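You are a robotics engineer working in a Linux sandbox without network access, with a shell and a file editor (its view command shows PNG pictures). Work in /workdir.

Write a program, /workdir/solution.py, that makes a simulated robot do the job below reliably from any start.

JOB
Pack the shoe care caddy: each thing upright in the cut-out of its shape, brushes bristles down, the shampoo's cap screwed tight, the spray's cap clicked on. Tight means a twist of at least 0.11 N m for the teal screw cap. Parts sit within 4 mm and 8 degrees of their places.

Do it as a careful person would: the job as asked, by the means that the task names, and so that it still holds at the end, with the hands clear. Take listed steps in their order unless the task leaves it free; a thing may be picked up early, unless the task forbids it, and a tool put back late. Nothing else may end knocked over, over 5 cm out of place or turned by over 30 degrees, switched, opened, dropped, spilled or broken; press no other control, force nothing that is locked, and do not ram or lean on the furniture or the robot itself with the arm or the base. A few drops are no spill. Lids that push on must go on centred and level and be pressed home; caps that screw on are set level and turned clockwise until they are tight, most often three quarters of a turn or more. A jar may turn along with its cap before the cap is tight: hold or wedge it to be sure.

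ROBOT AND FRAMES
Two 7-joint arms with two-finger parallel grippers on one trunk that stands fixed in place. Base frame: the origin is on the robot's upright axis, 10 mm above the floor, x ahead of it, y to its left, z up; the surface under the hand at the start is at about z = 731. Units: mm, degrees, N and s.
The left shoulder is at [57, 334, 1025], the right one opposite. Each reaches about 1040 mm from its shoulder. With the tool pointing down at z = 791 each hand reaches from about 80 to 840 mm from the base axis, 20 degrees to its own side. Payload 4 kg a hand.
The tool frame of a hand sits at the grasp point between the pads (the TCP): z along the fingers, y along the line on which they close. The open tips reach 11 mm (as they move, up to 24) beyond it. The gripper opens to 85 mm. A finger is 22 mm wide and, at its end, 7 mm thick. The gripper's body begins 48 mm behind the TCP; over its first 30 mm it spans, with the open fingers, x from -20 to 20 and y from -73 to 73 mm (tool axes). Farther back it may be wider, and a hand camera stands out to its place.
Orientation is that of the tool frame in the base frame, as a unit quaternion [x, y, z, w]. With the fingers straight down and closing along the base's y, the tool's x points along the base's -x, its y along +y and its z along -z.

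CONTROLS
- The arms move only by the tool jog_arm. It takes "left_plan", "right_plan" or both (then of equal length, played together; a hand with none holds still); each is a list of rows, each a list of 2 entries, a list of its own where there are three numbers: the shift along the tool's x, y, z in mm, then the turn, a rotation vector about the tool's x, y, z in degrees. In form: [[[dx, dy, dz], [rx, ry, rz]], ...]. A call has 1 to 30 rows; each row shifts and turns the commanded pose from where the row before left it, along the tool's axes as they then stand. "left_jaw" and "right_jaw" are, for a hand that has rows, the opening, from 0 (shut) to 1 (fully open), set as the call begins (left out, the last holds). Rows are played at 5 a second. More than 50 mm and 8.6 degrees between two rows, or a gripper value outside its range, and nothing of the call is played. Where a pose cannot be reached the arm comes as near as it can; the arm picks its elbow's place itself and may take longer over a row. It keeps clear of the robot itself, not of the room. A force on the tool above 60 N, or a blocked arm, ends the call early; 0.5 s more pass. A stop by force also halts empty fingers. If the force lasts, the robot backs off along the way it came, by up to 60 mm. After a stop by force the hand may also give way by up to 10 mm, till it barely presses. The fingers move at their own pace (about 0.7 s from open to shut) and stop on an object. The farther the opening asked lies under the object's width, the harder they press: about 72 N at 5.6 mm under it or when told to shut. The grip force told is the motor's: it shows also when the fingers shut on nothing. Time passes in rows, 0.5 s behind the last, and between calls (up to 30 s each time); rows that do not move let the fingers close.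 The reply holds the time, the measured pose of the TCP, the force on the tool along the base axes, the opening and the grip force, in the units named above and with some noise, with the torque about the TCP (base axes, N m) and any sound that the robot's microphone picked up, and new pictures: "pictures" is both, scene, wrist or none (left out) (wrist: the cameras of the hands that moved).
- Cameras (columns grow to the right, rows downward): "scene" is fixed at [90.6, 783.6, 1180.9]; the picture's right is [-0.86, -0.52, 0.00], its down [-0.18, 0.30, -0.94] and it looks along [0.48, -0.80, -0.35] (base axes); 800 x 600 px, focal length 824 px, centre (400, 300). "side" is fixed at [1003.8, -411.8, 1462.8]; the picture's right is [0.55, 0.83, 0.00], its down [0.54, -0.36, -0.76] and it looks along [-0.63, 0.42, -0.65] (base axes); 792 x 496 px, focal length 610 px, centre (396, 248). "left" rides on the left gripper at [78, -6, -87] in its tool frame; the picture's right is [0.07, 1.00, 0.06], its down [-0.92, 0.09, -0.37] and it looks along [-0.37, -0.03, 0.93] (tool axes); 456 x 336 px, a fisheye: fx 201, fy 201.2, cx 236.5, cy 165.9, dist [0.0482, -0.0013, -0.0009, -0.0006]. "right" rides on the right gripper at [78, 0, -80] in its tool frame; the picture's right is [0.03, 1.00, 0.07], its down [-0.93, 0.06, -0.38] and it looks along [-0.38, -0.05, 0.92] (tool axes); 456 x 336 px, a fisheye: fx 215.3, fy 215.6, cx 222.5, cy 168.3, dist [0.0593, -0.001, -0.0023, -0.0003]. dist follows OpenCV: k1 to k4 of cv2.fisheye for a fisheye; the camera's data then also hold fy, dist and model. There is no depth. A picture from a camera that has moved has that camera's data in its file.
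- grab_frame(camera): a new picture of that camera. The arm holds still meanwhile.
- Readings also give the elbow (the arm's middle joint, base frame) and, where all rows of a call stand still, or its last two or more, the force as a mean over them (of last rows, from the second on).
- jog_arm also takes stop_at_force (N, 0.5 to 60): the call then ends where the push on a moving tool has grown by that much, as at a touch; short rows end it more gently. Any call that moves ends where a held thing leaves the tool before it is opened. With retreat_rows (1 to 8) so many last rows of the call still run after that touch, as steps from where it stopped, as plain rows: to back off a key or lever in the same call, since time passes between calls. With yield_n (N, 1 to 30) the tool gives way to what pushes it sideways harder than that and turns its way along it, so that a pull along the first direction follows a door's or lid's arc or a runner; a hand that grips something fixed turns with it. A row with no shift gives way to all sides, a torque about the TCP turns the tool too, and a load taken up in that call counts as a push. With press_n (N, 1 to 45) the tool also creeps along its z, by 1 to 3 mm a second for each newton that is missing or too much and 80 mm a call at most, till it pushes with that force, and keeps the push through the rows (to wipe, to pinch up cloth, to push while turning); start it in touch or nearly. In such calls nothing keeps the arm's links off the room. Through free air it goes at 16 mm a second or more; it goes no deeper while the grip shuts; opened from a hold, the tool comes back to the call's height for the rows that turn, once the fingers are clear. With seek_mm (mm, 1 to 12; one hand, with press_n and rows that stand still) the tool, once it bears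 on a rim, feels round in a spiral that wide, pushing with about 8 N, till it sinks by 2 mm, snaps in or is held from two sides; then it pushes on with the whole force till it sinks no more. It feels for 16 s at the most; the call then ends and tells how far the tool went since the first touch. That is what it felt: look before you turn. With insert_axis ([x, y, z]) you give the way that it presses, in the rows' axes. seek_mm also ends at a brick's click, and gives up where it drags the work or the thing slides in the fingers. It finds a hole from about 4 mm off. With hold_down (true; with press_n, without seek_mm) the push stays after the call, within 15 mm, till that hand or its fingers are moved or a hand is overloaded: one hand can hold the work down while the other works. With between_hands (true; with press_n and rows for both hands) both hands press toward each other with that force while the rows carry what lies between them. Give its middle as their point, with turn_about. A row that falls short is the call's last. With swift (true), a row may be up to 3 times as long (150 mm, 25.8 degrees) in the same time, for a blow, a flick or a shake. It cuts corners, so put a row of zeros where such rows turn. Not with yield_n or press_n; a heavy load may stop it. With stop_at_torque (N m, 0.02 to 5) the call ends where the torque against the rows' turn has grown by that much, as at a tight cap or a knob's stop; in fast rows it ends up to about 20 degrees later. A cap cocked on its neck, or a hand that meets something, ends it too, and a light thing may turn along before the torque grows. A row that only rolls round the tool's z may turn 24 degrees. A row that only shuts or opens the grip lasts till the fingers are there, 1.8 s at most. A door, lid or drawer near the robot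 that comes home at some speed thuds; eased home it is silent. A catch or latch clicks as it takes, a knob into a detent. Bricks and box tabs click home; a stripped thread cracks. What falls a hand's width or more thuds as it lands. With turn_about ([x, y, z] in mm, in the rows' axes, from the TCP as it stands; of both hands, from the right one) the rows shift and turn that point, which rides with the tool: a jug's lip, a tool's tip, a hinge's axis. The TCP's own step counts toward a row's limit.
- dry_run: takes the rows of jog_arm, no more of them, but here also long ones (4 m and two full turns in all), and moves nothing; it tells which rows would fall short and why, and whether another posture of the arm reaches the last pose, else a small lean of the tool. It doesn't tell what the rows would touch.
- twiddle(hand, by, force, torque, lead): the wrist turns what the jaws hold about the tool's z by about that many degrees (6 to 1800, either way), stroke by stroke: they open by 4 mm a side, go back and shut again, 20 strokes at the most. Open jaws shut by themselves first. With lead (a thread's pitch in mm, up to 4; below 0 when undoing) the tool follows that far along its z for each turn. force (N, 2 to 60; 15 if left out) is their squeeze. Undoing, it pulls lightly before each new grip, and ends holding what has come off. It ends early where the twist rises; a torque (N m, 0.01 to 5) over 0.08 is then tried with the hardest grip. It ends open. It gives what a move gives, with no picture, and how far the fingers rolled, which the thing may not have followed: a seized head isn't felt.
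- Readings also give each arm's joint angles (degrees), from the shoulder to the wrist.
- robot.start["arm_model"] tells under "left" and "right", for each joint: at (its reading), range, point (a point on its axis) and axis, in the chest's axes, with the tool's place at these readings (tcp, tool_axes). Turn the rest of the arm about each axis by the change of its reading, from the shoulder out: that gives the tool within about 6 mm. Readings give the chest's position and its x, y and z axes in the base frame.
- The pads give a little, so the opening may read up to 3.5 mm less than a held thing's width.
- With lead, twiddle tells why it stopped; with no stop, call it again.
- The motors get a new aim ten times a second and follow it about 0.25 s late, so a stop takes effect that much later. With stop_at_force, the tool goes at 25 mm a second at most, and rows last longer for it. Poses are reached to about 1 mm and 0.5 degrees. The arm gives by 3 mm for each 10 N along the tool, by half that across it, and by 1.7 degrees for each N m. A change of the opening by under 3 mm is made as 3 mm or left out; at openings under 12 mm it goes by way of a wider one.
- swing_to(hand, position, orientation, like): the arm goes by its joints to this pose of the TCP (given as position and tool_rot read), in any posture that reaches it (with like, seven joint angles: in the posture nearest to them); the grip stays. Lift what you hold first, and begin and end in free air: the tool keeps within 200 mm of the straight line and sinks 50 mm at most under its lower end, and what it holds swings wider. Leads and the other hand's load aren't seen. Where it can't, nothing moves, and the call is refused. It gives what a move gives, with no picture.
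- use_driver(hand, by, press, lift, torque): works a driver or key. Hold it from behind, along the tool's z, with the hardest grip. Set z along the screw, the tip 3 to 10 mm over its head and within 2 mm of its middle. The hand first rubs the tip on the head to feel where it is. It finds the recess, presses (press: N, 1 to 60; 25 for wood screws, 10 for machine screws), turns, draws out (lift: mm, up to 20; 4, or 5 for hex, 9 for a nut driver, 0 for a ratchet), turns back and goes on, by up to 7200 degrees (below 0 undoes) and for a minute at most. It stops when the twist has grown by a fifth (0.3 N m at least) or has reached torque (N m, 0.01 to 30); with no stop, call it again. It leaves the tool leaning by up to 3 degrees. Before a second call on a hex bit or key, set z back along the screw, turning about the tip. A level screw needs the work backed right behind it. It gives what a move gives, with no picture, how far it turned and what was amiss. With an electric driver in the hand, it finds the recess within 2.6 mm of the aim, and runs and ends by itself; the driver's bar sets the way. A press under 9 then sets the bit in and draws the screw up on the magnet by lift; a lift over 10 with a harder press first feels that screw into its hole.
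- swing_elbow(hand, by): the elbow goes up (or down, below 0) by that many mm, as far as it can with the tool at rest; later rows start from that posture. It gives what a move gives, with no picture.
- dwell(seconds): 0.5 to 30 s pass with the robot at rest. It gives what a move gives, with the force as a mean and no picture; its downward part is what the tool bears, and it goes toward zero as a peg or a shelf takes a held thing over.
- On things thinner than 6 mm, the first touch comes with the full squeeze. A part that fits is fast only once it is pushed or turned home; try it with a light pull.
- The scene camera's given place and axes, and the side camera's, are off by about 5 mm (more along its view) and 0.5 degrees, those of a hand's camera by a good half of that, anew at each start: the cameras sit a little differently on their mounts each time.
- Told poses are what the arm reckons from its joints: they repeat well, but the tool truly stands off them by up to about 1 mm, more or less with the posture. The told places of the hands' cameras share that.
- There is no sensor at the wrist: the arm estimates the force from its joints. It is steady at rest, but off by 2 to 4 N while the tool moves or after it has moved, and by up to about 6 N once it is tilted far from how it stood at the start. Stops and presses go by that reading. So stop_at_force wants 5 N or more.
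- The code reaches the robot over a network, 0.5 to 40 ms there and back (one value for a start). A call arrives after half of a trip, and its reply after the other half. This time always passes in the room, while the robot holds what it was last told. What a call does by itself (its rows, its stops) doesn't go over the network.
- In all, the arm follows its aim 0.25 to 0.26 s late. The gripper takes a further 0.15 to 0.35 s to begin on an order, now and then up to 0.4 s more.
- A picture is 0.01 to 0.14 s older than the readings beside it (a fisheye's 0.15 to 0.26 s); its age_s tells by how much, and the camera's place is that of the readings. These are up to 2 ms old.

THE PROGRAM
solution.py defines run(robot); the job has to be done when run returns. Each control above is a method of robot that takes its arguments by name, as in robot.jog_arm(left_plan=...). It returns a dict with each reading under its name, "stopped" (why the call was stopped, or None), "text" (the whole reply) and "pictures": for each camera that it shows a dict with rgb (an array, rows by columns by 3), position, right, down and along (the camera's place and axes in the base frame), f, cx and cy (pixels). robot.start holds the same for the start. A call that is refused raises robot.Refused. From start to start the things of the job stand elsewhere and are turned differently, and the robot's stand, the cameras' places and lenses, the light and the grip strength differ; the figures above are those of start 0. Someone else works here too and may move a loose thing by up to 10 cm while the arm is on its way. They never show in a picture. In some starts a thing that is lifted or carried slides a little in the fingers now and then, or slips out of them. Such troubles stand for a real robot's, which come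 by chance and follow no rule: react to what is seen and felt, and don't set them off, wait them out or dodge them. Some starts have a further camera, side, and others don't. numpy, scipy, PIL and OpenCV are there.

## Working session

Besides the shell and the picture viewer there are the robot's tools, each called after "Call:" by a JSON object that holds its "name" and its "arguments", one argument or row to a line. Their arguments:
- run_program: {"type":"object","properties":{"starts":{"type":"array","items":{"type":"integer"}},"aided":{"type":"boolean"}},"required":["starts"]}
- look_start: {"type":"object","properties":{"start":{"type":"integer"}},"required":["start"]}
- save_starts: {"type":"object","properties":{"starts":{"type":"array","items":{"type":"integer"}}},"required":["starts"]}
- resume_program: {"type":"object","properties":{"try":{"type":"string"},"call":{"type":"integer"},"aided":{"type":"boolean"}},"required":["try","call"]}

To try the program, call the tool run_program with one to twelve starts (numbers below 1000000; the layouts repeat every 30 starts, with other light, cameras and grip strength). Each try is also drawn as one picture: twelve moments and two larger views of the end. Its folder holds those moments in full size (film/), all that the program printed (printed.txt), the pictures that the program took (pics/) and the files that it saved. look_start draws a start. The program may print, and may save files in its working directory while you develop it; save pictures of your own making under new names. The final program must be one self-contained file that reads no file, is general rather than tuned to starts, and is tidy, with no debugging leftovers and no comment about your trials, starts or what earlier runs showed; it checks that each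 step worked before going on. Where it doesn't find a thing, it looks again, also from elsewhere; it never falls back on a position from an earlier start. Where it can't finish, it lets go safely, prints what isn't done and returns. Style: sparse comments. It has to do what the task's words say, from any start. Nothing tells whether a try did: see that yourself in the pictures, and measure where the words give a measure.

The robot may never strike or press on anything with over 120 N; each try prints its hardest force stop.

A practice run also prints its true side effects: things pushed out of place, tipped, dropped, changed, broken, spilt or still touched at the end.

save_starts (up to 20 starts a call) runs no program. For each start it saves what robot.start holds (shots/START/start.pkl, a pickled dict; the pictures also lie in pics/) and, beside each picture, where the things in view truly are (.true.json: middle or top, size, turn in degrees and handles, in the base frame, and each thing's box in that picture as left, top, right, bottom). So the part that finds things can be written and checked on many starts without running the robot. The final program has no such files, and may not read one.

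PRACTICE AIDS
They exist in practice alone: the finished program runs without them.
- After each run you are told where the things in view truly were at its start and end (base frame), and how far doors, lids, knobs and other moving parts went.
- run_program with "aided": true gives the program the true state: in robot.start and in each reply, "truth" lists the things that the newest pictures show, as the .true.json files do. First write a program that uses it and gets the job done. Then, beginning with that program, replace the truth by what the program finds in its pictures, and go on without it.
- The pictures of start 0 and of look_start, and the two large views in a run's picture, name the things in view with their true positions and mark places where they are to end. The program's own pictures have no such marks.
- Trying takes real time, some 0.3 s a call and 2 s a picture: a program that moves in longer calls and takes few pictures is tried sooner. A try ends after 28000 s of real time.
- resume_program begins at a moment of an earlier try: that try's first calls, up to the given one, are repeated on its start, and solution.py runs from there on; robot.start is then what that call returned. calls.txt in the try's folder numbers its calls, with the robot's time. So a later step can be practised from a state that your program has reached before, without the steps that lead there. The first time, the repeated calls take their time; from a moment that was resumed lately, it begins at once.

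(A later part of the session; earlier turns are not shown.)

Call:
{"name": "run_program", "arguments": {
  "starts": [10,3,7,9,13,14,15,18,20,21,22,23],
  "aided": true
}}

```text
start 10: the program ran to its end; ended at 153 s after 71 calls; force stops 0; side effects: kit eraser is still touched; picture: runs/018_start10/film.png
truly, at the start (base frame, mm): shoe care caddy middle [576.0, -78.0, 733.0], turned -89.0 degrees; shoe shampoo bottle middle [680.0, 118.0, 768.0], turned -152.0 degrees; rain guard spray can middle [367.0, -257.0, 775.0], turned -113.0 degrees; whitener stick middle [360.0, 190.0, 757.0], turned -148.0 degrees; red lace packet middle [596.0, -370.0, 747.0], turned -98.0 degrees; long sole brush middle [422.0, -100.0, 737.0], turned 59.0 degrees; oval soft brush middle [500.0, 119.0, 737.0], turned -17.0 degrees; yellow suede eraser middle [657.0, -259.0, 736.0], turned -31.0 degrees; leather wax tin middle [494.0, 278.0, 734.0], turned -43.0 degrees; teal screw cap middle [711.0, -32.0, 720.0], turned -98.0 degrees; white spray cap middle [460.0, -360.0, 734.0], turned 105.0 degrees; dish soap flip lid middle [747.0, 412.0, 967.0], turned to 88.0 degrees (shut 0.0, open 150.0); green brush pot middle [629.0, 385.0, 748.0], turned 61.0 degrees; care kit work board middle [512.0, -73.0, 714.0], turned -90.0 degrees; dish soap bottle middle [766.0, 419.0, 828.0], turned -158.0 degrees; red brush pot middle [633.0, 488.0, 748.0], turned 90.0 degrees
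truly, at the end (base frame, mm): shoe care caddy middle [576.0, -78.0, 733.0], turned -89.0 degrees; shoe shampoo bottle middle [680.0, 118.0, 768.0], turned -152.0 degrees; rain guard spray can middle [367.0, -257.0, 775.0], turned -113.0 degrees; whitener stick middle [360.0, 190.0, 757.0], turned -148.0 degrees; red lace packet middle [596.0, -370.0, 747.0], turned -98.0 degrees; long sole brush middle [422.0, -100.0, 737.0], turned 59.0 degrees; oval soft brush middle [500.0, 119.0, 737.0], turned -17.0 degrees; yellow suede eraser middle [571.0, -90.0, 774.0], turned -89.0 degrees; leather wax tin middle [494.0, 278.0, 734.0], turned -43.0 degrees; teal screw cap middle [711.0, -32.0, 720.0], turned -98.0 degrees; white spray cap middle [460.0, -360.0, 734.0], turned 105.0 degrees; care kit work board middle [512.0, -73.0, 714.0], turned -90.0 degrees; white left trainer tongue middle [860.0, -124.0, 845.0], turned to 45.9 degrees (shut 0.0, open 150.0); red brush pot middle [633.0, 488.0, 748.0], turned 90.0 degrees; white left trainer middle [889.0, -128.0, 786.0], turned -175.0 degrees; dish soap flip lid middle [747.0, 412.0, 967.0], turned to 88.0 degrees (shut 0.0, open 150.0)
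truly, parts that move: dish soap flip lid turns from 0 (shut) to 150 (open) degrees: 88 at the start, 88 to 88 on the way, 88 at the end; white left trainer tongue turns from 0 (shut) to 150 (open) degrees: 45.9 at the start, 45.9 to 45.9 on the way, 45.9 at the end
calls 71 t 153 real 192 cpu 19 | ~~~^^^^^^^^^^^^^^^^^^
TypeError: <lambda>() takes 3 positional arguments but 4 were given

start 3: the program ran to its end; ended at 172 s after 68 calls; force stops 0; side effects: kit eraser is still touched; picture: runs/018_start3/film.png
truly, at the start (base frame, mm): shoe care caddy middle [669.0, -21.0, 775.0], turned -87.0 degrees; shoe shampoo bottle middle [426.0, 217.0, 812.0], turned -104.0 degrees; rain guard spray can middle [704.0, -257.0, 820.0], turned -15.0 degrees; whitener stick middle [686.0, 177.0, 801.0], turned 101.0 degrees; red lace packet middle [495.0, -327.0, 789.0], turned -159.0 degrees; long sole brush middle [662.0, -400.0, 779.0], turned 156.0 degrees; oval soft brush middle [558.0, 339.0, 779.0], turned -87.0 degrees; yellow suede eraser middle [481.0, -169.0, 778.0], turned -147.0 degrees; leather wax tin middle [633.0, 163.0, 776.0], turned 155.0 degrees; teal screw cap middle [491.0, 126.0, 770.0], turned -167.0 degrees; white spray cap middle [541.0, -404.0, 776.0], turned -74.0 degrees; care kit work board middle [608.0, -23.0, 754.0], turned -87.0 degrees
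truly, at the end (base frame, mm): shoe care caddy middle [669.0, -21.0, 775.0], turned -87.0 degrees; shoe shampoo bottle middle [426.0, 217.0, 812.0], turned -104.0 degrees; rain guard spray can middle [704.0, -257.0, 820.0], turned -15.0 degrees; whitener stick middle [686.0, 177.0, 801.0], turned 101.0 degrees; red lace packet middle [495.0, -327.0, 789.0], turned -159.0 degrees; long sole brush middle [662.0, -400.0, 779.0], turned 156.0 degrees; oval soft brush middle [558.0, 339.0, 779.0], turned -87.0 degrees; yellow suede eraser middle [665.0, -34.0, 819.0], turned -87.0 degrees; leather wax tin middle [633.0, 163.0, 776.0], turned 155.0 degrees; teal screw cap middle [491.0, 126.0, 770.0], turned -167.0 degrees; white spray cap middle [541.0, -404.0, 776.0], turned -74.0 degrees; care kit work board middle [608.0, -23.0, 754.0], turned -87.0 degrees; white left trainer tongue middle [974.0, -66.0, 898.0], turned to 45.8 degrees (shut 0.0, open 150.0); white left trainer middle [1006.0, -69.0, 833.0], turned -173.0 degrees; red brush pot middle [682.0, 556.0, 790.0], turned 95.0 degrees; green brush pot middle [767.0, 485.0, 790.0], turned 42.0 degrees
truly, parts that move: dish soap flip lid turns from 0 (shut) to 150 (open) degrees: 88 at the start, 88 to 88 on the way, 88 at the end; white left trainer tongue turns from 0 (shut) to 150 (open) degrees: 45.8 at the start, 45.8 to 45.8 on the way, 45.8 at the end
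calls 68 t 172 real 211 cpu 34 | ~~~^^^^^^^^^^^^^^^^^^
TypeError: <lambda>() takes 3 positional arguments but 4 were given

start 7: the program ran to its end; ended at 137 s after 63 calls; force stops 0; side effects: kit eraser is still touched; picture: runs/018_start7/film.png
truly, at the start (base frame, mm): shoe care caddy middle [648.0, 25.0, 703.0], turned 97.0 degrees; shoe shampoo bottle middle [452.0, 212.0, 736.0], turned -138.0 degrees; rain guard spray can middle [509.0, -290.0, 743.0], turned -76.0 degrees; whitener stick middle [500.0, 158.0, 726.0], turned 173.0 degrees; red lace packet middle [506.0, -111.0, 716.0], turned 161.0 degrees; long sole brush middle [619.0, -286.0, 707.0], turned -7.0 degrees; oval soft brush middle [552.0, 367.0, 707.0], turned 97.0 degrees; yellow suede eraser middle [440.0, 22.0, 706.0], turned -78.0 degrees; leather wax tin middle [484.0, 70.0, 704.0], turned -78.0 degrees; teal screw cap middle [422.0, 276.0, 698.0], turned -151.0 degrees; white spray cap middle [661.0, -223.0, 704.0], turned -22.0 degrees; green brush pot middle [652.0, 513.0, 719.0], turned 133.0 degrees; care kit work board middle [579.0, 69.0, 684.0], turned -86.0 degrees; dish soap bottle middle [794.0, 543.0, 792.0], turned -162.0 degrees; red brush pot middle [660.0, 614.0, 719.0], turned 94.0 degrees; yellow soap tub middle [854.0, 406.0, 722.0], turned 139.0 degrees
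truly, at the end (base frame, mm): shoe care caddy middle [648.0, 25.0, 703.0], turned 97.0 degrees; shoe shampoo bottle middle [452.0, 212.0, 736.0], turned -138.0 degrees; rain guard spray can middle [509.0, -290.0, 743.0], turned -76.0 degrees; whitener stick middle [500.0, 158.0, 726.0], turned 173.0 degrees; red lace packet middle [506.0, -111.0, 716.0], turned 161.0 degrees; long sole brush middle [619.0, -286.0, 707.0], turned -7.0 degrees; oval soft brush middle [552.0, 367.0, 707.0], turned 97.0 degrees; yellow suede eraser middle [650.0, 39.0, 743.0], turned 97.0 degrees; leather wax tin middle [484.0, 70.0, 704.0], turned -78.0 degrees; teal screw cap middle [422.0, 276.0, 698.0], turned -151.0 degrees; white spray cap middle [661.0, -223.0, 704.0], turned -22.0 degrees; care kit work board middle [579.0, 69.0, 684.0], turned -86.0 degrees; white left trainer tongue middle [907.0, 35.0, 819.0], turned to 45.9 degrees (shut 0.0, open 150.0); white left trainer middle [937.0, 32.0, 758.0], turned -171.0 degrees; olive towel middle [985.0, -203.0, 716.0], its own corners [[834.0, -293.0, 707.0], [807.0, -157.0, 691.0], [833.0, -157.0, 716.0], [830.0, -293.0, 717.0]], 16% lying open; green wash tray middle [1046.0, 158.0, 700.0], turned 94.0 degrees
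truly, parts that move: white left trainer tongue turns from 0 (shut) to 150 (open) degrees: 45.9 at the start, 45.9 to 45.9 on the way, 45.9 at the end; dish soap flip lid turns from 0 (shut) to 150 (open) degrees: 88 at the start, 88 to 88 on the way, 88 at the end
calls 63 t 137 real 174 cpu 20 | ~~~^^^^^^^^^^^^^^^^^^
TypeError: <lambda>() takes 3 positional arguments but 4 were given

start 9: the program ran to its end; ended at 157 s after 63 calls; force stops 0; side effects: kit eraser is still touched; picture: runs/018_start9/film.png
truly, at the start (base frame, mm): shoe care caddy middle [648.0, -210.0, 794.0], turned 82.0 degrees; shoe shampoo bottle middle [625.0, 47.0, 832.0], turned 165.0 degrees; rain guard spray can middle [534.0, -544.0, 840.0], turned 107.0 degrees; whitener stick middle [542.0, 110.0, 820.0], turned 1.0 degrees; red lace packet middle [492.0, -365.0, 808.0], turned -8.0 degrees; long sole brush middle [421.0, -565.0, 798.0], turned -167.0 degrees; oval soft brush middle [429.0, 28.0, 798.0], turned -133.0 degrees; yellow suede eraser middle [530.0, 36.0, 797.0], turned 65.0 degrees; leather wax tin middle [561.0, 240.0, 795.0], turned -53.0 degrees; teal screw cap middle [456.0, 181.0, 788.0], turned -15.0 degrees; white spray cap middle [724.0, -530.0, 795.0], turned -51.0 degrees; care kit work board middle [573.0, -156.0, 772.0], turned -91.0 degrees; green brush pot middle [709.0, 333.0, 813.0], turned 45.0 degrees; dish soap flip lid middle [837.0, 297.0, 1070.0], turned to 88.0 degrees (shut 0.0, open 150.0)
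truly, at the end (base frame, mm): shoe care caddy middle [648.0, -210.0, 794.0], turned 82.0 degrees; shoe shampoo bottle middle [625.0, 47.0, 832.0], turned 165.0 degrees; rain guard spray can middle [534.0, -544.0, 840.0], turned 107.0 degrees; whitener stick middle [542.0, 110.0, 820.0], turned 1.0 degrees; red lace packet middle [492.0, -365.0, 809.0], turned -8.0 degrees; long sole brush middle [421.0, -565.0, 798.0], turned -167.0 degrees; oval soft brush middle [429.0, 28.0, 798.0], turned -133.0 degrees; yellow suede eraser middle [654.0, -196.0, 837.0], turned 82.0 degrees; leather wax tin middle [561.0, 240.0, 795.0], turned -53.0 degrees; teal screw cap middle [456.0, 181.0, 788.0], turned -15.0 degrees; white spray cap middle [724.0, -530.0, 795.0], turned -51.0 degrees; care kit work board middle [573.0, -156.0, 772.0], turned -91.0 degrees; white left trainer tongue middle [956.0, -217.0, 914.0], turned to 45.9 degrees (shut 0.0, open 150.0); white left trainer middle [988.0, -222.0, 850.0], turned -176.0 degrees; red brush pot middle [690.0, 459.0, 813.0], turned 69.0 degrees; green brush pot middle [709.0, 333.0, 813.0], turned 45.0 degrees
truly, parts that move: dish soap flip lid turns from 0 (shut) to 150 (open) degrees: 88 at the start, 88 to 88 on the way, 88 at the end; white left trainer tongue turns from 0 (shut) to 150 (open) degrees: 45.9 at the start, 45.9 to 45.9 on the way, 45.9 at the end
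calls 63 t 157 real 190 cpu 29 | ~~~^^^^^^^^^^^^^^^^^^
TypeError: <lambda>() takes 3 positional arguments but 4 were given

start 13: the program ran to its end; ended at 141 s after 64 calls; force stops 0; side effects: kit eraser is still touched; picture: runs/018_start13/film.png
truly, at the start (base frame, mm): shoe care caddy middle [575.0, -17.0, 708.0], turned -86.0 degrees; shoe shampoo bottle middle [457.0, 190.0, 742.0], turned -136.0 degrees; rain guard spray can middle [448.0, -380.0, 749.0], turned -46.0 degrees; whitener stick middle [571.0, 301.0, 732.0], turned 92.0 degrees; red lace packet middle [449.0, -326.0, 722.0], turned -96.0 degrees; long sole brush middle [634.0, -264.0, 712.0], turned 62.0 degrees; oval soft brush middle [416.0, 278.0, 712.0], turned -165.0 degrees; yellow suede eraser middle [437.0, -131.0, 711.0], turned 34.0 degrees; leather wax tin middle [393.0, 103.0, 710.0], turned 142.0 degrees; teal screw cap middle [550.0, 187.0, 704.0], turned 149.0 degrees; white spray cap middle [373.0, -159.0, 709.0], turned 172.0 degrees; dish soap flip lid middle [794.0, 407.0, 930.0], turned to 88.0 degrees (shut 0.0, open 150.0); red brush pot middle [596.0, 513.0, 726.0], turned 92.0 degrees; green brush pot middle [706.0, 431.0, 726.0], turned 87.0 degrees; care kit work board middle [528.0, -28.0, 690.0], turned -90.0 degrees; dish soap bottle middle [814.0, 414.0, 797.0], turned -162.0 degrees
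truly, at the end (base frame, mm): shoe care caddy middle [575.0, -17.0, 708.0], turned -86.0 degrees; shoe shampoo bottle middle [457.0, 190.0, 742.0], turned -136.0 degrees; rain guard spray can middle [448.0, -380.0, 749.0], turned -46.0 degrees; whitener stick middle [571.0, 301.0, 732.0], turned 92.0 degrees; red lace packet middle [449.0, -326.0, 722.0], turned -96.0 degrees; long sole brush middle [634.0, -264.0, 712.0], turned 62.0 degrees; oval soft brush middle [416.0, 278.0, 712.0], turned -165.0 degrees; yellow suede eraser middle [572.0, -30.0, 749.0], turned -86.0 degrees; leather wax tin middle [393.0, 103.0, 710.0], turned 142.0 degrees; teal screw cap middle [550.0, 187.0, 704.0], turned 149.0 degrees; white spray cap middle [373.0, -159.0, 709.0], turned 172.0 degrees; care kit work board middle [528.0, -28.0, 690.0], turned -90.0 degrees; red brush pot middle [596.0, 513.0, 726.0], turned 92.0 degrees; white left trainer tongue middle [868.0, -78.0, 815.0], turned to 46.0 degrees (shut 0.0, open 150.0); white left trainer middle [896.0, -82.0, 758.0], turned -175.0 degrees; green brush pot middle [706.0, 431.0, 726.0], turned 87.0 degrees
truly, parts that move: dish soap flip lid turns from 0 (shut) to 150 (open) degrees: 88 at the start, 88 to 88 on the way, 88 at the end; white left trainer tongue turns from 0 (shut) to 150 (open) degrees: 46 at the start, 46 to 46 on the way, 46 at the end
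calls 64 t 141 real 169 cpu 15 | ~~~^^^^^^^^^^^^^^^^^^
TypeError: <lambda>() takes 3 positional arguments but 4 were given

start 14: the program ran to its end; ended at 138 s after 61 calls; force stops 0; side effects: kit eraser is still touched; picture: runs/018_start14/film.png
truly, at the start (base frame, mm): shoe care caddy middle [568.0, -74.0, 770.0], turned -76.0 degrees; shoe shampoo bottle middle [639.0, 169.0, 807.0], turned 32.0 degrees; rain guard spray can middle [617.0, -459.0, 814.0], turned 103.0 degrees; whitener stick middle [518.0, 141.0, 795.0], turned 26.0 degrees; red lace packet middle [435.0, -135.0, 784.0], turned 117.0 degrees; long sole brush middle [356.0, -180.0, 774.0], turned -88.0 degrees; oval soft brush middle [572.0, 244.0, 774.0], turned -90.0 degrees; yellow suede eraser middle [374.0, -57.0, 773.0], turned 109.0 degrees; leather wax tin middle [395.0, -313.0, 771.0], turned 32.0 degrees; teal screw cap middle [322.0, 42.0, 764.0], turned 44.0 degrees; white spray cap middle [681.0, -305.0, 771.0], turned -17.0 degrees; care kit work board middle [510.0, -96.0, 749.0], turned -84.0 degrees; white left trainer tongue middle [881.0, -112.0, 890.0], turned to 45.9 degrees (shut 0.0, open 150.0); green brush pot middle [605.0, 410.0, 783.0], turned 96.0 degrees
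truly, at the end (base frame, mm): shoe care caddy middle [568.0, -74.0, 770.0], turned -76.0 degrees; shoe shampoo bottle middle [639.0, 169.0, 807.0], turned 32.0 degrees; rain guard spray can middle [617.0, -459.0, 814.0], turned 103.0 degrees; whitener stick middle [518.0, 141.0, 795.0], turned 26.0 degrees; red lace packet middle [435.0, -135.0, 784.0], turned 117.0 degrees; long sole brush middle [356.0, -180.0, 774.0], turned -88.0 degrees; oval soft brush middle [572.0, 244.0, 774.0], turned -90.0 degrees; yellow suede eraser middle [569.0, -89.0, 814.0], turned -76.0 degrees; leather wax tin middle [395.0, -313.0, 771.0], turned 32.0 degrees; teal screw cap middle [322.0, 42.0, 764.0], turned 44.0 degrees; white spray cap middle [681.0, -305.0, 771.0], turned -17.0 degrees; care kit work board middle [510.0, -96.0, 749.0], turned -84.0 degrees; red brush pot middle [529.0, 487.0, 783.0], turned 118.0 degrees; white left trainer tongue middle [881.0, -112.0, 890.0], turned to 45.9 degrees (shut 0.0, open 150.0); green brush pot middle [605.0, 410.0, 783.0], turned 96.0 degrees; white left trainer middle [913.0, -113.0, 826.0], turned -169.0 degrees
truly, parts that move: white left trainer tongue turns from 0 (shut) to 150 (open) degrees: 45.9 at the start, 45.9 to 45.9 on the way, 45.9 at the end; dish soap flip lid turns from 0 (shut) to 150 (open) degrees: 88 at the start, 88 to 88 on the way, 88 at the end
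calls 61 t 138 real 165 cpu 16 | ~~~^^^^^^^^^^^^^^^^^^
TypeError: <lambda>() takes 3 positional arguments but 4 were given

start 15: the program ran to its end; ended at 144 s after 63 calls; force stops 0; side effects: kit eraser is still touched; picture: runs/018_start15/film.png
truly, at the start (base frame, mm): shoe care caddy middle [639.0, -36.0, 782.0], turned -73.0 degrees; shoe shampoo bottle middle [561.0, 168.0, 820.0], turned 158.0 degrees; rain guard spray can middle [571.0, -433.0, 827.0], turned 59.0 degrees; whitener stick middle [655.0, 341.0, 808.0], turned -50.0 degrees; red lace packet middle [722.0, -393.0, 796.0], turned -147.0 degrees; long sole brush middle [478.0, -281.0, 786.0], turned 75.0 degrees; oval soft brush middle [690.0, 206.0, 786.0], turned 61.0 degrees; yellow suede eraser middle [765.0, -272.0, 785.0], turned 43.0 degrees; leather wax tin middle [454.0, -34.0, 783.0], turned -139.0 degrees; teal screw cap middle [609.0, 300.0, 777.0], turned -60.0 degrees; white spray cap middle [635.0, -418.0, 783.0], turned 99.0 degrees; care kit work board middle [580.0, -28.0, 761.0], turned -85.0 degrees; red brush pot middle [618.0, 572.0, 796.0], turned 123.0 degrees; dish soap flip lid middle [829.0, 484.0, 1029.0], turned to 88.0 degrees (shut 0.0, open 150.0); green brush pot middle [739.0, 507.0, 796.0], turned 124.0 degrees
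truly, at the end (base frame, mm): shoe care caddy middle [639.0, -36.0, 782.0], turned -73.0 degrees; shoe shampoo bottle middle [561.0, 168.0, 820.0], turned 158.0 degrees; rain guard spray can middle [571.0, -433.0, 827.0], turned 59.0 degrees; whitener stick middle [655.0, 341.0, 808.0], turned -50.0 degrees; red lace packet middle [722.0, -393.0, 796.0], turned -147.0 degrees; long sole brush middle [478.0, -281.0, 786.0], turned 75.0 degrees; oval soft brush middle [690.0, 206.0, 786.0], turned 61.0 degrees; yellow suede eraser middle [638.0, -52.0, 824.0], turned -73.0 degrees; leather wax tin middle [454.0, -34.0, 783.0], turned -139.0 degrees; teal screw cap middle [609.0, 300.0, 777.0], turned -60.0 degrees; white spray cap middle [635.0, -418.0, 783.0], turned 99.0 degrees; care kit work board middle [580.0, -28.0, 761.0], turned -85.0 degrees; white left trainer tongue middle [960.0, -48.0, 902.0], turned to 45.9 degrees (shut 0.0, open 150.0); red brush pot middle [618.0, 572.0, 796.0], turned 123.0 degrees; white left trainer middle [992.0, -49.0, 838.0], turned -170.0 degrees; dish soap flip lid middle [829.0, 484.0, 1029.0], turned to 88.0 degrees (shut 0.0, open 150.0)
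truly, parts that move: dish soap flip lid turns from 0 (shut) to 150 (open) degrees: 88 at the start, 88 to 88 on the way, 88 at the end; white left trainer tongue turns from 0 (shut) to 150 (open) degrees: 45.9 at the start, 45.9 to 45.9 on the way, 45.9 at the end
calls 63 t 144 real 184 cpu 22 | ~~~^^^^^^^^^^^^^^^^^^
TypeError: <lambda>() takes 3 positional arguments but 4 were given

start 18: the program ran to its end; ended at 176 s after 72 calls; force stops 0; side effects: kit eraser is still touched; picture: runs/018_start18/film.png
truly, at the start (base frame, mm): shoe care caddy middle [551.0, -3.0, 791.0], turned 104.0 degrees; shoe shampoo bottle middle [364.0, 19.0, 829.0], turned -149.0 degrees; rain guard spray can middle [470.0, -305.0, 837.0], turned 27.0 degrees; whitener stick middle [443.0, 318.0, 817.0], turned -112.0 degrees; red lace packet middle [364.0, -248.0, 806.0], turned -172.0 degrees; long sole brush middle [361.0, -177.0, 795.0], turned 143.0 degrees; oval soft brush middle [315.0, 128.0, 795.0], turned 153.0 degrees; yellow suede eraser middle [614.0, -233.0, 794.0], turned -31.0 degrees; leather wax tin middle [416.0, 254.0, 792.0], turned 139.0 degrees; teal screw cap middle [579.0, 263.0, 786.0], turned 89.0 degrees; white spray cap middle [602.0, -282.0, 792.0], turned -126.0 degrees; dish soap flip lid middle [642.0, 496.0, 1067.0], turned to 88.0 degrees (shut 0.0, open 150.0); care kit work board middle [459.0, 4.0, 770.0], turned -84.0 degrees; dish soap bottle middle [665.0, 506.0, 904.0], turned -157.0 degrees; green brush pot middle [538.0, 504.0, 809.0], turned 148.0 degrees; yellow soap tub middle [801.0, 419.0, 810.0], turned 113.0 degrees
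truly, at the end (base frame, mm): shoe care caddy middle [551.0, -3.0, 791.0], turned 104.0 degrees; shoe shampoo bottle middle [364.0, 19.0, 829.0], turned -149.0 degrees; rain guard spray can middle [470.0, -305.0, 837.0], turned 27.0 degrees; whitener stick middle [443.0, 318.0, 817.0], turned -112.0 degrees; red lace packet middle [364.0, -248.0, 806.0], turned -172.0 degrees; long sole brush middle [361.0, -177.0, 795.0], turned 143.0 degrees; oval soft brush middle [315.0, 128.0, 795.0], turned 153.0 degrees; yellow suede eraser middle [552.0, 13.0, 835.0], turned 105.0 degrees; leather wax tin middle [416.0, 254.0, 792.0], turned 139.0 degrees; teal screw cap middle [579.0, 263.0, 786.0], turned 89.0 degrees; white spray cap middle [602.0, -282.0, 792.0], turned -126.0 degrees; care kit work board middle [459.0, 4.0, 770.0], turned -84.0 degrees; green brush pot middle [538.0, 504.0, 809.0], turned 148.0 degrees; white left trainer tongue middle [832.0, -22.0, 921.0], turned to 45.8 degrees (shut 0.0, open 150.0); dish soap bottle middle [665.0, 506.0, 904.0], turned -157.0 degrees; red brush pot middle [529.0, 623.0, 809.0], turned 96.0 degrees
truly, parts that move: dish soap flip lid turns from 0 (shut) to 150 (open) degrees: 88 at the start, 88 to 88 on the way, 88 at the end; white left trainer tongue turns from 0 (shut) to 150 (open) degrees: 45.8 at the start, 45.8 to 45.8 on the way, 45.8 at the end; water sprayer trigger turns from 0 (shut) to 24 (open) degrees: -0 at the start, -0 to -0 on the way, -0 at the end
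calls 72 t 176 real 211 cpu 28 | ~~~^^^^^^^^^^^^^^^^^^
TypeError: <lambda>() takes 3 positional arguments but 4 were given

start 20: the program ran to its end; ended at 135 s after 60 calls; force stops 0; side effects: kit eraser is still touched; picture: runs/018_start20/film.png
truly, at the start (base frame, mm): shoe care caddy middle [607.0, -27.0, 810.0], turned -100.0 degrees; shoe shampoo bottle middle [617.0, 185.0, 849.0], turned 22.0 degrees; rain guard spray can middle [487.0, -351.0, 857.0], turned 67.0 degrees; whitener stick middle [605.0, 328.0, 837.0], turned 20.0 degrees; red lace packet middle [531.0, -296.0, 826.0], turned 136.0 degrees; long sole brush middle [740.0, -374.0, 815.0], turned -158.0 degrees; oval soft brush middle [724.0, 354.0, 815.0], turned 161.0 degrees; yellow suede eraser middle [420.0, -445.0, 814.0], turned -118.0 degrees; leather wax tin middle [448.0, 51.0, 812.0], turned 101.0 degrees; teal screw cap middle [538.0, 207.0, 805.0], turned -93.0 degrees; white spray cap middle [506.0, -452.0, 811.0], turned -60.0 degrees; care kit work board middle [566.0, -49.0, 789.0], turned -87.0 degrees
truly, at the end (base frame, mm): shoe care caddy middle [607.0, -27.0, 810.0], turned -100.0 degrees; shoe shampoo bottle middle [617.0, 185.0, 849.0], turned 22.0 degrees; rain guard spray can middle [487.0, -351.0, 857.0], turned 67.0 degrees; whitener stick middle [605.0, 328.0, 837.0], turned 20.0 degrees; red lace packet middle [531.0, -296.0, 826.0], turned 136.0 degrees; long sole brush middle [740.0, -374.0, 815.0], turned -158.0 degrees; oval soft brush middle [724.0, 354.0, 815.0], turned 161.0 degrees; yellow suede eraser middle [599.0, -41.0, 854.0], turned -99.0 degrees; leather wax tin middle [448.0, 51.0, 812.0], turned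 101.0 degrees; teal screw cap middle [538.0, 207.0, 805.0], turned -93.0 degrees; white spray cap middle [506.0, -452.0, 811.0], turned -60.0 degrees; care kit work board middle [566.0, -49.0, 789.0], turned -87.0 degrees; red brush pot middle [651.0, 580.0, 832.0], turned 75.0 degrees; white left trainer tongue middle [945.0, -93.0, 944.0], turned to 45.8 degrees (shut 0.0, open 150.0); green brush pot middle [665.0, 463.0, 832.0], turned 104.0 degrees; dish soap flip lid middle [803.0, 471.0, 1073.0], turned to 88.0 degrees (shut 0.0, open 150.0)
truly, parts that move: dish soap flip lid turns from 0 (shut) to 150 (open) degrees: 88 at the start, 88 to 88 on the way, 88 at the end; white left trainer tongue turns from 0 (shut) to 150 (open) degrees: 45.8 at the start, 45.8 to 45.8 on the way, 45.8 at the end
calls 60 t 135 real 163 cpu 23 | ~~~^^^^^^^^^^^^^^^^^^
TypeError: <lambda>() takes 3 positional arguments but 4 were given

start 21: the program ran to its end; ended at 144 s after 61 calls; force stops 0; side effects: kit eraser is still touched; picture: runs/018_start21/film.png
truly, at the start (base frame, mm): shoe care caddy middle [697.0, -68.0, 767.0], turned 95.0 degrees; shoe shampoo bottle middle [442.0, -129.0, 804.0], turned 155.0 degrees; rain guard spray can middle [736.0, -332.0, 812.0], turned 6.0 degrees; whitener stick middle [726.0, 124.0, 793.0], turned -101.0 degrees; red lace packet middle [427.0, -290.0, 782.0], turned 132.0 degrees; long sole brush middle [683.0, -437.0, 771.0], turned -154.0 degrees; oval soft brush middle [549.0, 250.0, 771.0], turned -8.0 degrees; yellow suede eraser middle [507.0, -266.0, 770.0], turned 40.0 degrees; leather wax tin middle [407.0, -15.0, 768.0], turned -119.0 degrees; teal screw cap middle [695.0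, 288.0, 762.0], turned -177.0 degrees; white spray cap middle [528.0, -525.0, 768.0], turned -177.0 degrees; care kit work board middle [590.0, -116.0, 746.0], turned -85.0 degrees
truly, at the end (base frame, mm): shoe care caddy middle [697.0, -68.0, 767.0], turned 95.0 degrees; shoe shampoo bottle middle [442.0, -129.0, 804.0], turned 155.0 degrees; rain guard spray can middle [736.0, -332.0, 812.0], turned 6.0 degrees; whitener stick middle [726.0, 124.0, 793.0], turned -101.0 degrees; red lace packet middle [427.0, -290.0, 782.0], turned 132.0 degrees; long sole brush middle [683.0, -437.0, 771.0], turned -154.0 degrees; oval soft brush middle [549.0, 250.0, 771.0], turned -8.0 degrees; yellow suede eraser middle [700.0, -52.0, 810.0], turned 95.0 degrees; leather wax tin middle [407.0, -15.0, 768.0], turned -119.0 degrees; teal screw cap middle [695.0, 288.0, 762.0], turned -177.0 degrees; white spray cap middle [528.0, -525.0, 768.0], turned -177.0 degrees; care kit work board middle [590.0, -116.0, 746.0], turned -85.0 degrees; white left trainer tongue middle [966.0, -137.0, 886.0], turned to 45.9 degrees (shut 0.0, open 150.0); white left trainer middle [997.0, -139.0, 823.0], turned -170.0 degrees; red brush pot middle [667.0, 493.0, 784.0], turned 95.0 degrees; green wash tray middle [1107.0, -6.0, 762.0], turned 95.0 degrees
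truly, parts that move: dish soap flip lid turns from 0 (shut) to 150 (open) degrees: 88 at the start, 88 to 88 on the way, 88 at the end; white left trainer tongue turns from 0 (shut) to 150 (open) degrees: 45.9 at the start, 45.9 to 45.9 on the way, 45.9 at the end
calls 61 t 144 real 176 cpu 24 | ~~~^^^^^^^^^^^^^^^^^^
TypeError: <lambda>() takes 3 positional arguments but 4 were given

start 22: the program ran to its end; ended at 147 s after 67 calls; force stops 0; side effects: kit eraser is still touched; picture: runs/018_start22/film.png
truly, at the start (base frame, mm): shoe care caddy middle [652.0, -199.0, 688.0], turned -82.0 degrees; shoe shampoo bottle middle [649.0, 88.0, 721.0], turned -27.0 degrees; rain guard spray can middle [707.0, -402.0, 728.0], turned -113.0 degrees; whitener stick middle [655.0, -8.0, 711.0], turned 108.0 degrees; red lace packet middle [580.0, -554.0, 701.0], turned 62.0 degrees; long sole brush middle [603.0, -431.0, 691.0], turned -24.0 degrees; oval soft brush middle [746.0, 103.0, 691.0], turned -73.0 degrees; yellow suede eraser middle [462.0, -160.0, 690.0], turned -93.0 degrees; leather wax tin middle [465.0, -103.0, 689.0], turned 151.0 degrees; teal screw cap middle [779.0, -9.0, 683.0], turned -179.0 degrees; white spray cap middle [454.0, -326.0, 689.0], turned -97.0 degrees; dish soap flip lid middle [894.0, 192.0, 913.0], turned to 88.0 degrees (shut 0.0, open 150.0); green brush pot middle [793.0, 217.0, 705.0], turned 84.0 degrees; care kit work board middle [611.0, -206.0, 669.0], turned -96.0 degrees; red brush pot middle [786.0, 311.0, 705.0], turned 84.0 degrees
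truly, at the end (base frame, mm): shoe care caddy middle [652.0, -199.0, 688.0], turned -82.0 degrees; shoe shampoo bottle middle [649.0, 88.0, 721.0], turned -27.0 degrees; rain guard spray can middle [707.0, -402.0, 728.0], turned -113.0 degrees; whitener stick middle [655.0, -8.0, 711.0], turned 108.0 degrees; red lace packet middle [580.0, -554.0, 701.0], turned 62.0 degrees; long sole brush middle [603.0, -431.0, 691.0], turned -24.0 degrees; oval soft brush middle [746.0, 103.0, 691.0], turned -73.0 degrees; yellow suede eraser middle [650.0, -213.0, 728.0], turned -83.0 degrees; leather wax tin middle [465.0, -103.0, 689.0], turned 151.0 degrees; teal screw cap middle [779.0, -9.0, 683.0], turned -179.0 degrees; white spray cap middle [454.0, -326.0, 689.0], turned -97.0 degrees; care kit work board middle [611.0, -206.0, 669.0], turned -96.0 degrees; white left trainer tongue middle [934.0, -292.0, 794.0], turned to 45.9 degrees (shut 0.0, open 150.0); white left trainer middle [961.0, -299.0, 738.0], turned 178.0 degrees; yellow soap tub middle [939.0, 68.0, 706.0], turned 124.0 degrees; green wash tray middle [1081.0, -202.0, 683.0], turned 84.0 degrees
truly, parts that move: dish soap flip lid turns from 0 (shut) to 150 (open) degrees: 88 at the start, 88 to 88 on the way, 88 at the end; white left trainer tongue turns from 0 (shut) to 150 (open) degrees: 45.9 at the start, 45.9 to 45.9 on the way, 45.9 at the end
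calls 67 t 147 real 168 cpu 15 | ~~~^^^^^^^^^^^^^^^^^^
TypeError: <lambda>() takes 3 positional arguments but 4 were given

start 23: the program ran to its end; ended at 160 s after 70 calls; force stops 0; side effects: kit eraser is still touched; picture: runs/018_start23/film.png
truly, at the start (base frame, mm): shoe care caddy middle [676.0, -27.0, 725.0], turned -88.0 degrees; shoe shampoo bottle middle [683.0, 287.0, 760.0], turned 53.0 degrees; rain guard spray can middle [582.0, -265.0, 767.0], turned -35.0 degrees; whitener stick middle [782.0, 160.0, 749.0], turned -178.0 degrees; red lace packet middle [612.0, -444.0, 716.0], turned 149.0 degrees; long sole brush middle [528.0, -205.0, 729.0], turned -119.0 degrees; oval soft brush middle [557.0, 176.0, 729.0], turned 51.0 degrees; yellow suede eraser middle [549.0, -358.0, 728.0], turned -140.0 degrees; leather wax tin middle [633.0, 169.0, 726.0], turned -129.0 degrees; teal screw cap middle [689.0, 354.0, 720.0], turned 177.0 degrees; white spray cap middle [474.0, -147.0, 726.0], turned -123.0 degrees; care kit work board middle [633.0, -15.0, 705.0], turned -94.0 degrees
truly, at the end (base frame, mm): shoe care caddy middle [676.0, -27.0, 725.0], turned -88.0 degrees; shoe shampoo bottle middle [683.0, 287.0, 760.0], turned 53.0 degrees; rain guard spray can middle [582.0, -265.0, 767.0], turned -35.0 degrees; whitener stick middle [782.0, 160.0, 749.0], turned -178.0 degrees; red lace packet middle [612.0, -444.0, 716.0], turned 149.0 degrees; long sole brush middle [528.0, -205.0, 729.0], turned -119.0 degrees; oval soft brush middle [557.0, 176.0, 729.0], turned 51.0 degrees; yellow suede eraser middle [673.0, -42.0, 764.0], turned -88.0 degrees; leather wax tin middle [633.0, 169.0, 726.0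], turned -129.0 degrees; teal screw cap middle [689.0, 354.0, 720.0], turned 177.0 degrees; white spray cap middle [474.0, -147.0, 726.0], turned -123.0 degrees; care kit work board middle [633.0, -15.0, 705.0], turned -94.0 degrees; white left trainer tongue middle [979.0, -88.0, 836.0], turned to 45.9 degrees (shut 0.0, open 150.0); white left trainer middle [1008.0, -95.0, 777.0], turned -179.0 degrees
truly, parts that move: white left trainer tongue turns from 0 (shut) to 150 (open) degrees: 45.9 at the start, 45.9 to 45.9 on the way, 45.9 at the end; dish soap flip lid turns from 0 (shut) to 150 (open) degrees: 88 at the start, 88 to 88 on the way, 88 at the end
calls 70 t 160 real 199 cpu 24 | ~~~^^^^^^^^^^^^^^^^^^
TypeError: <lambda>() takes 3 positional arguments but 4 were given
```

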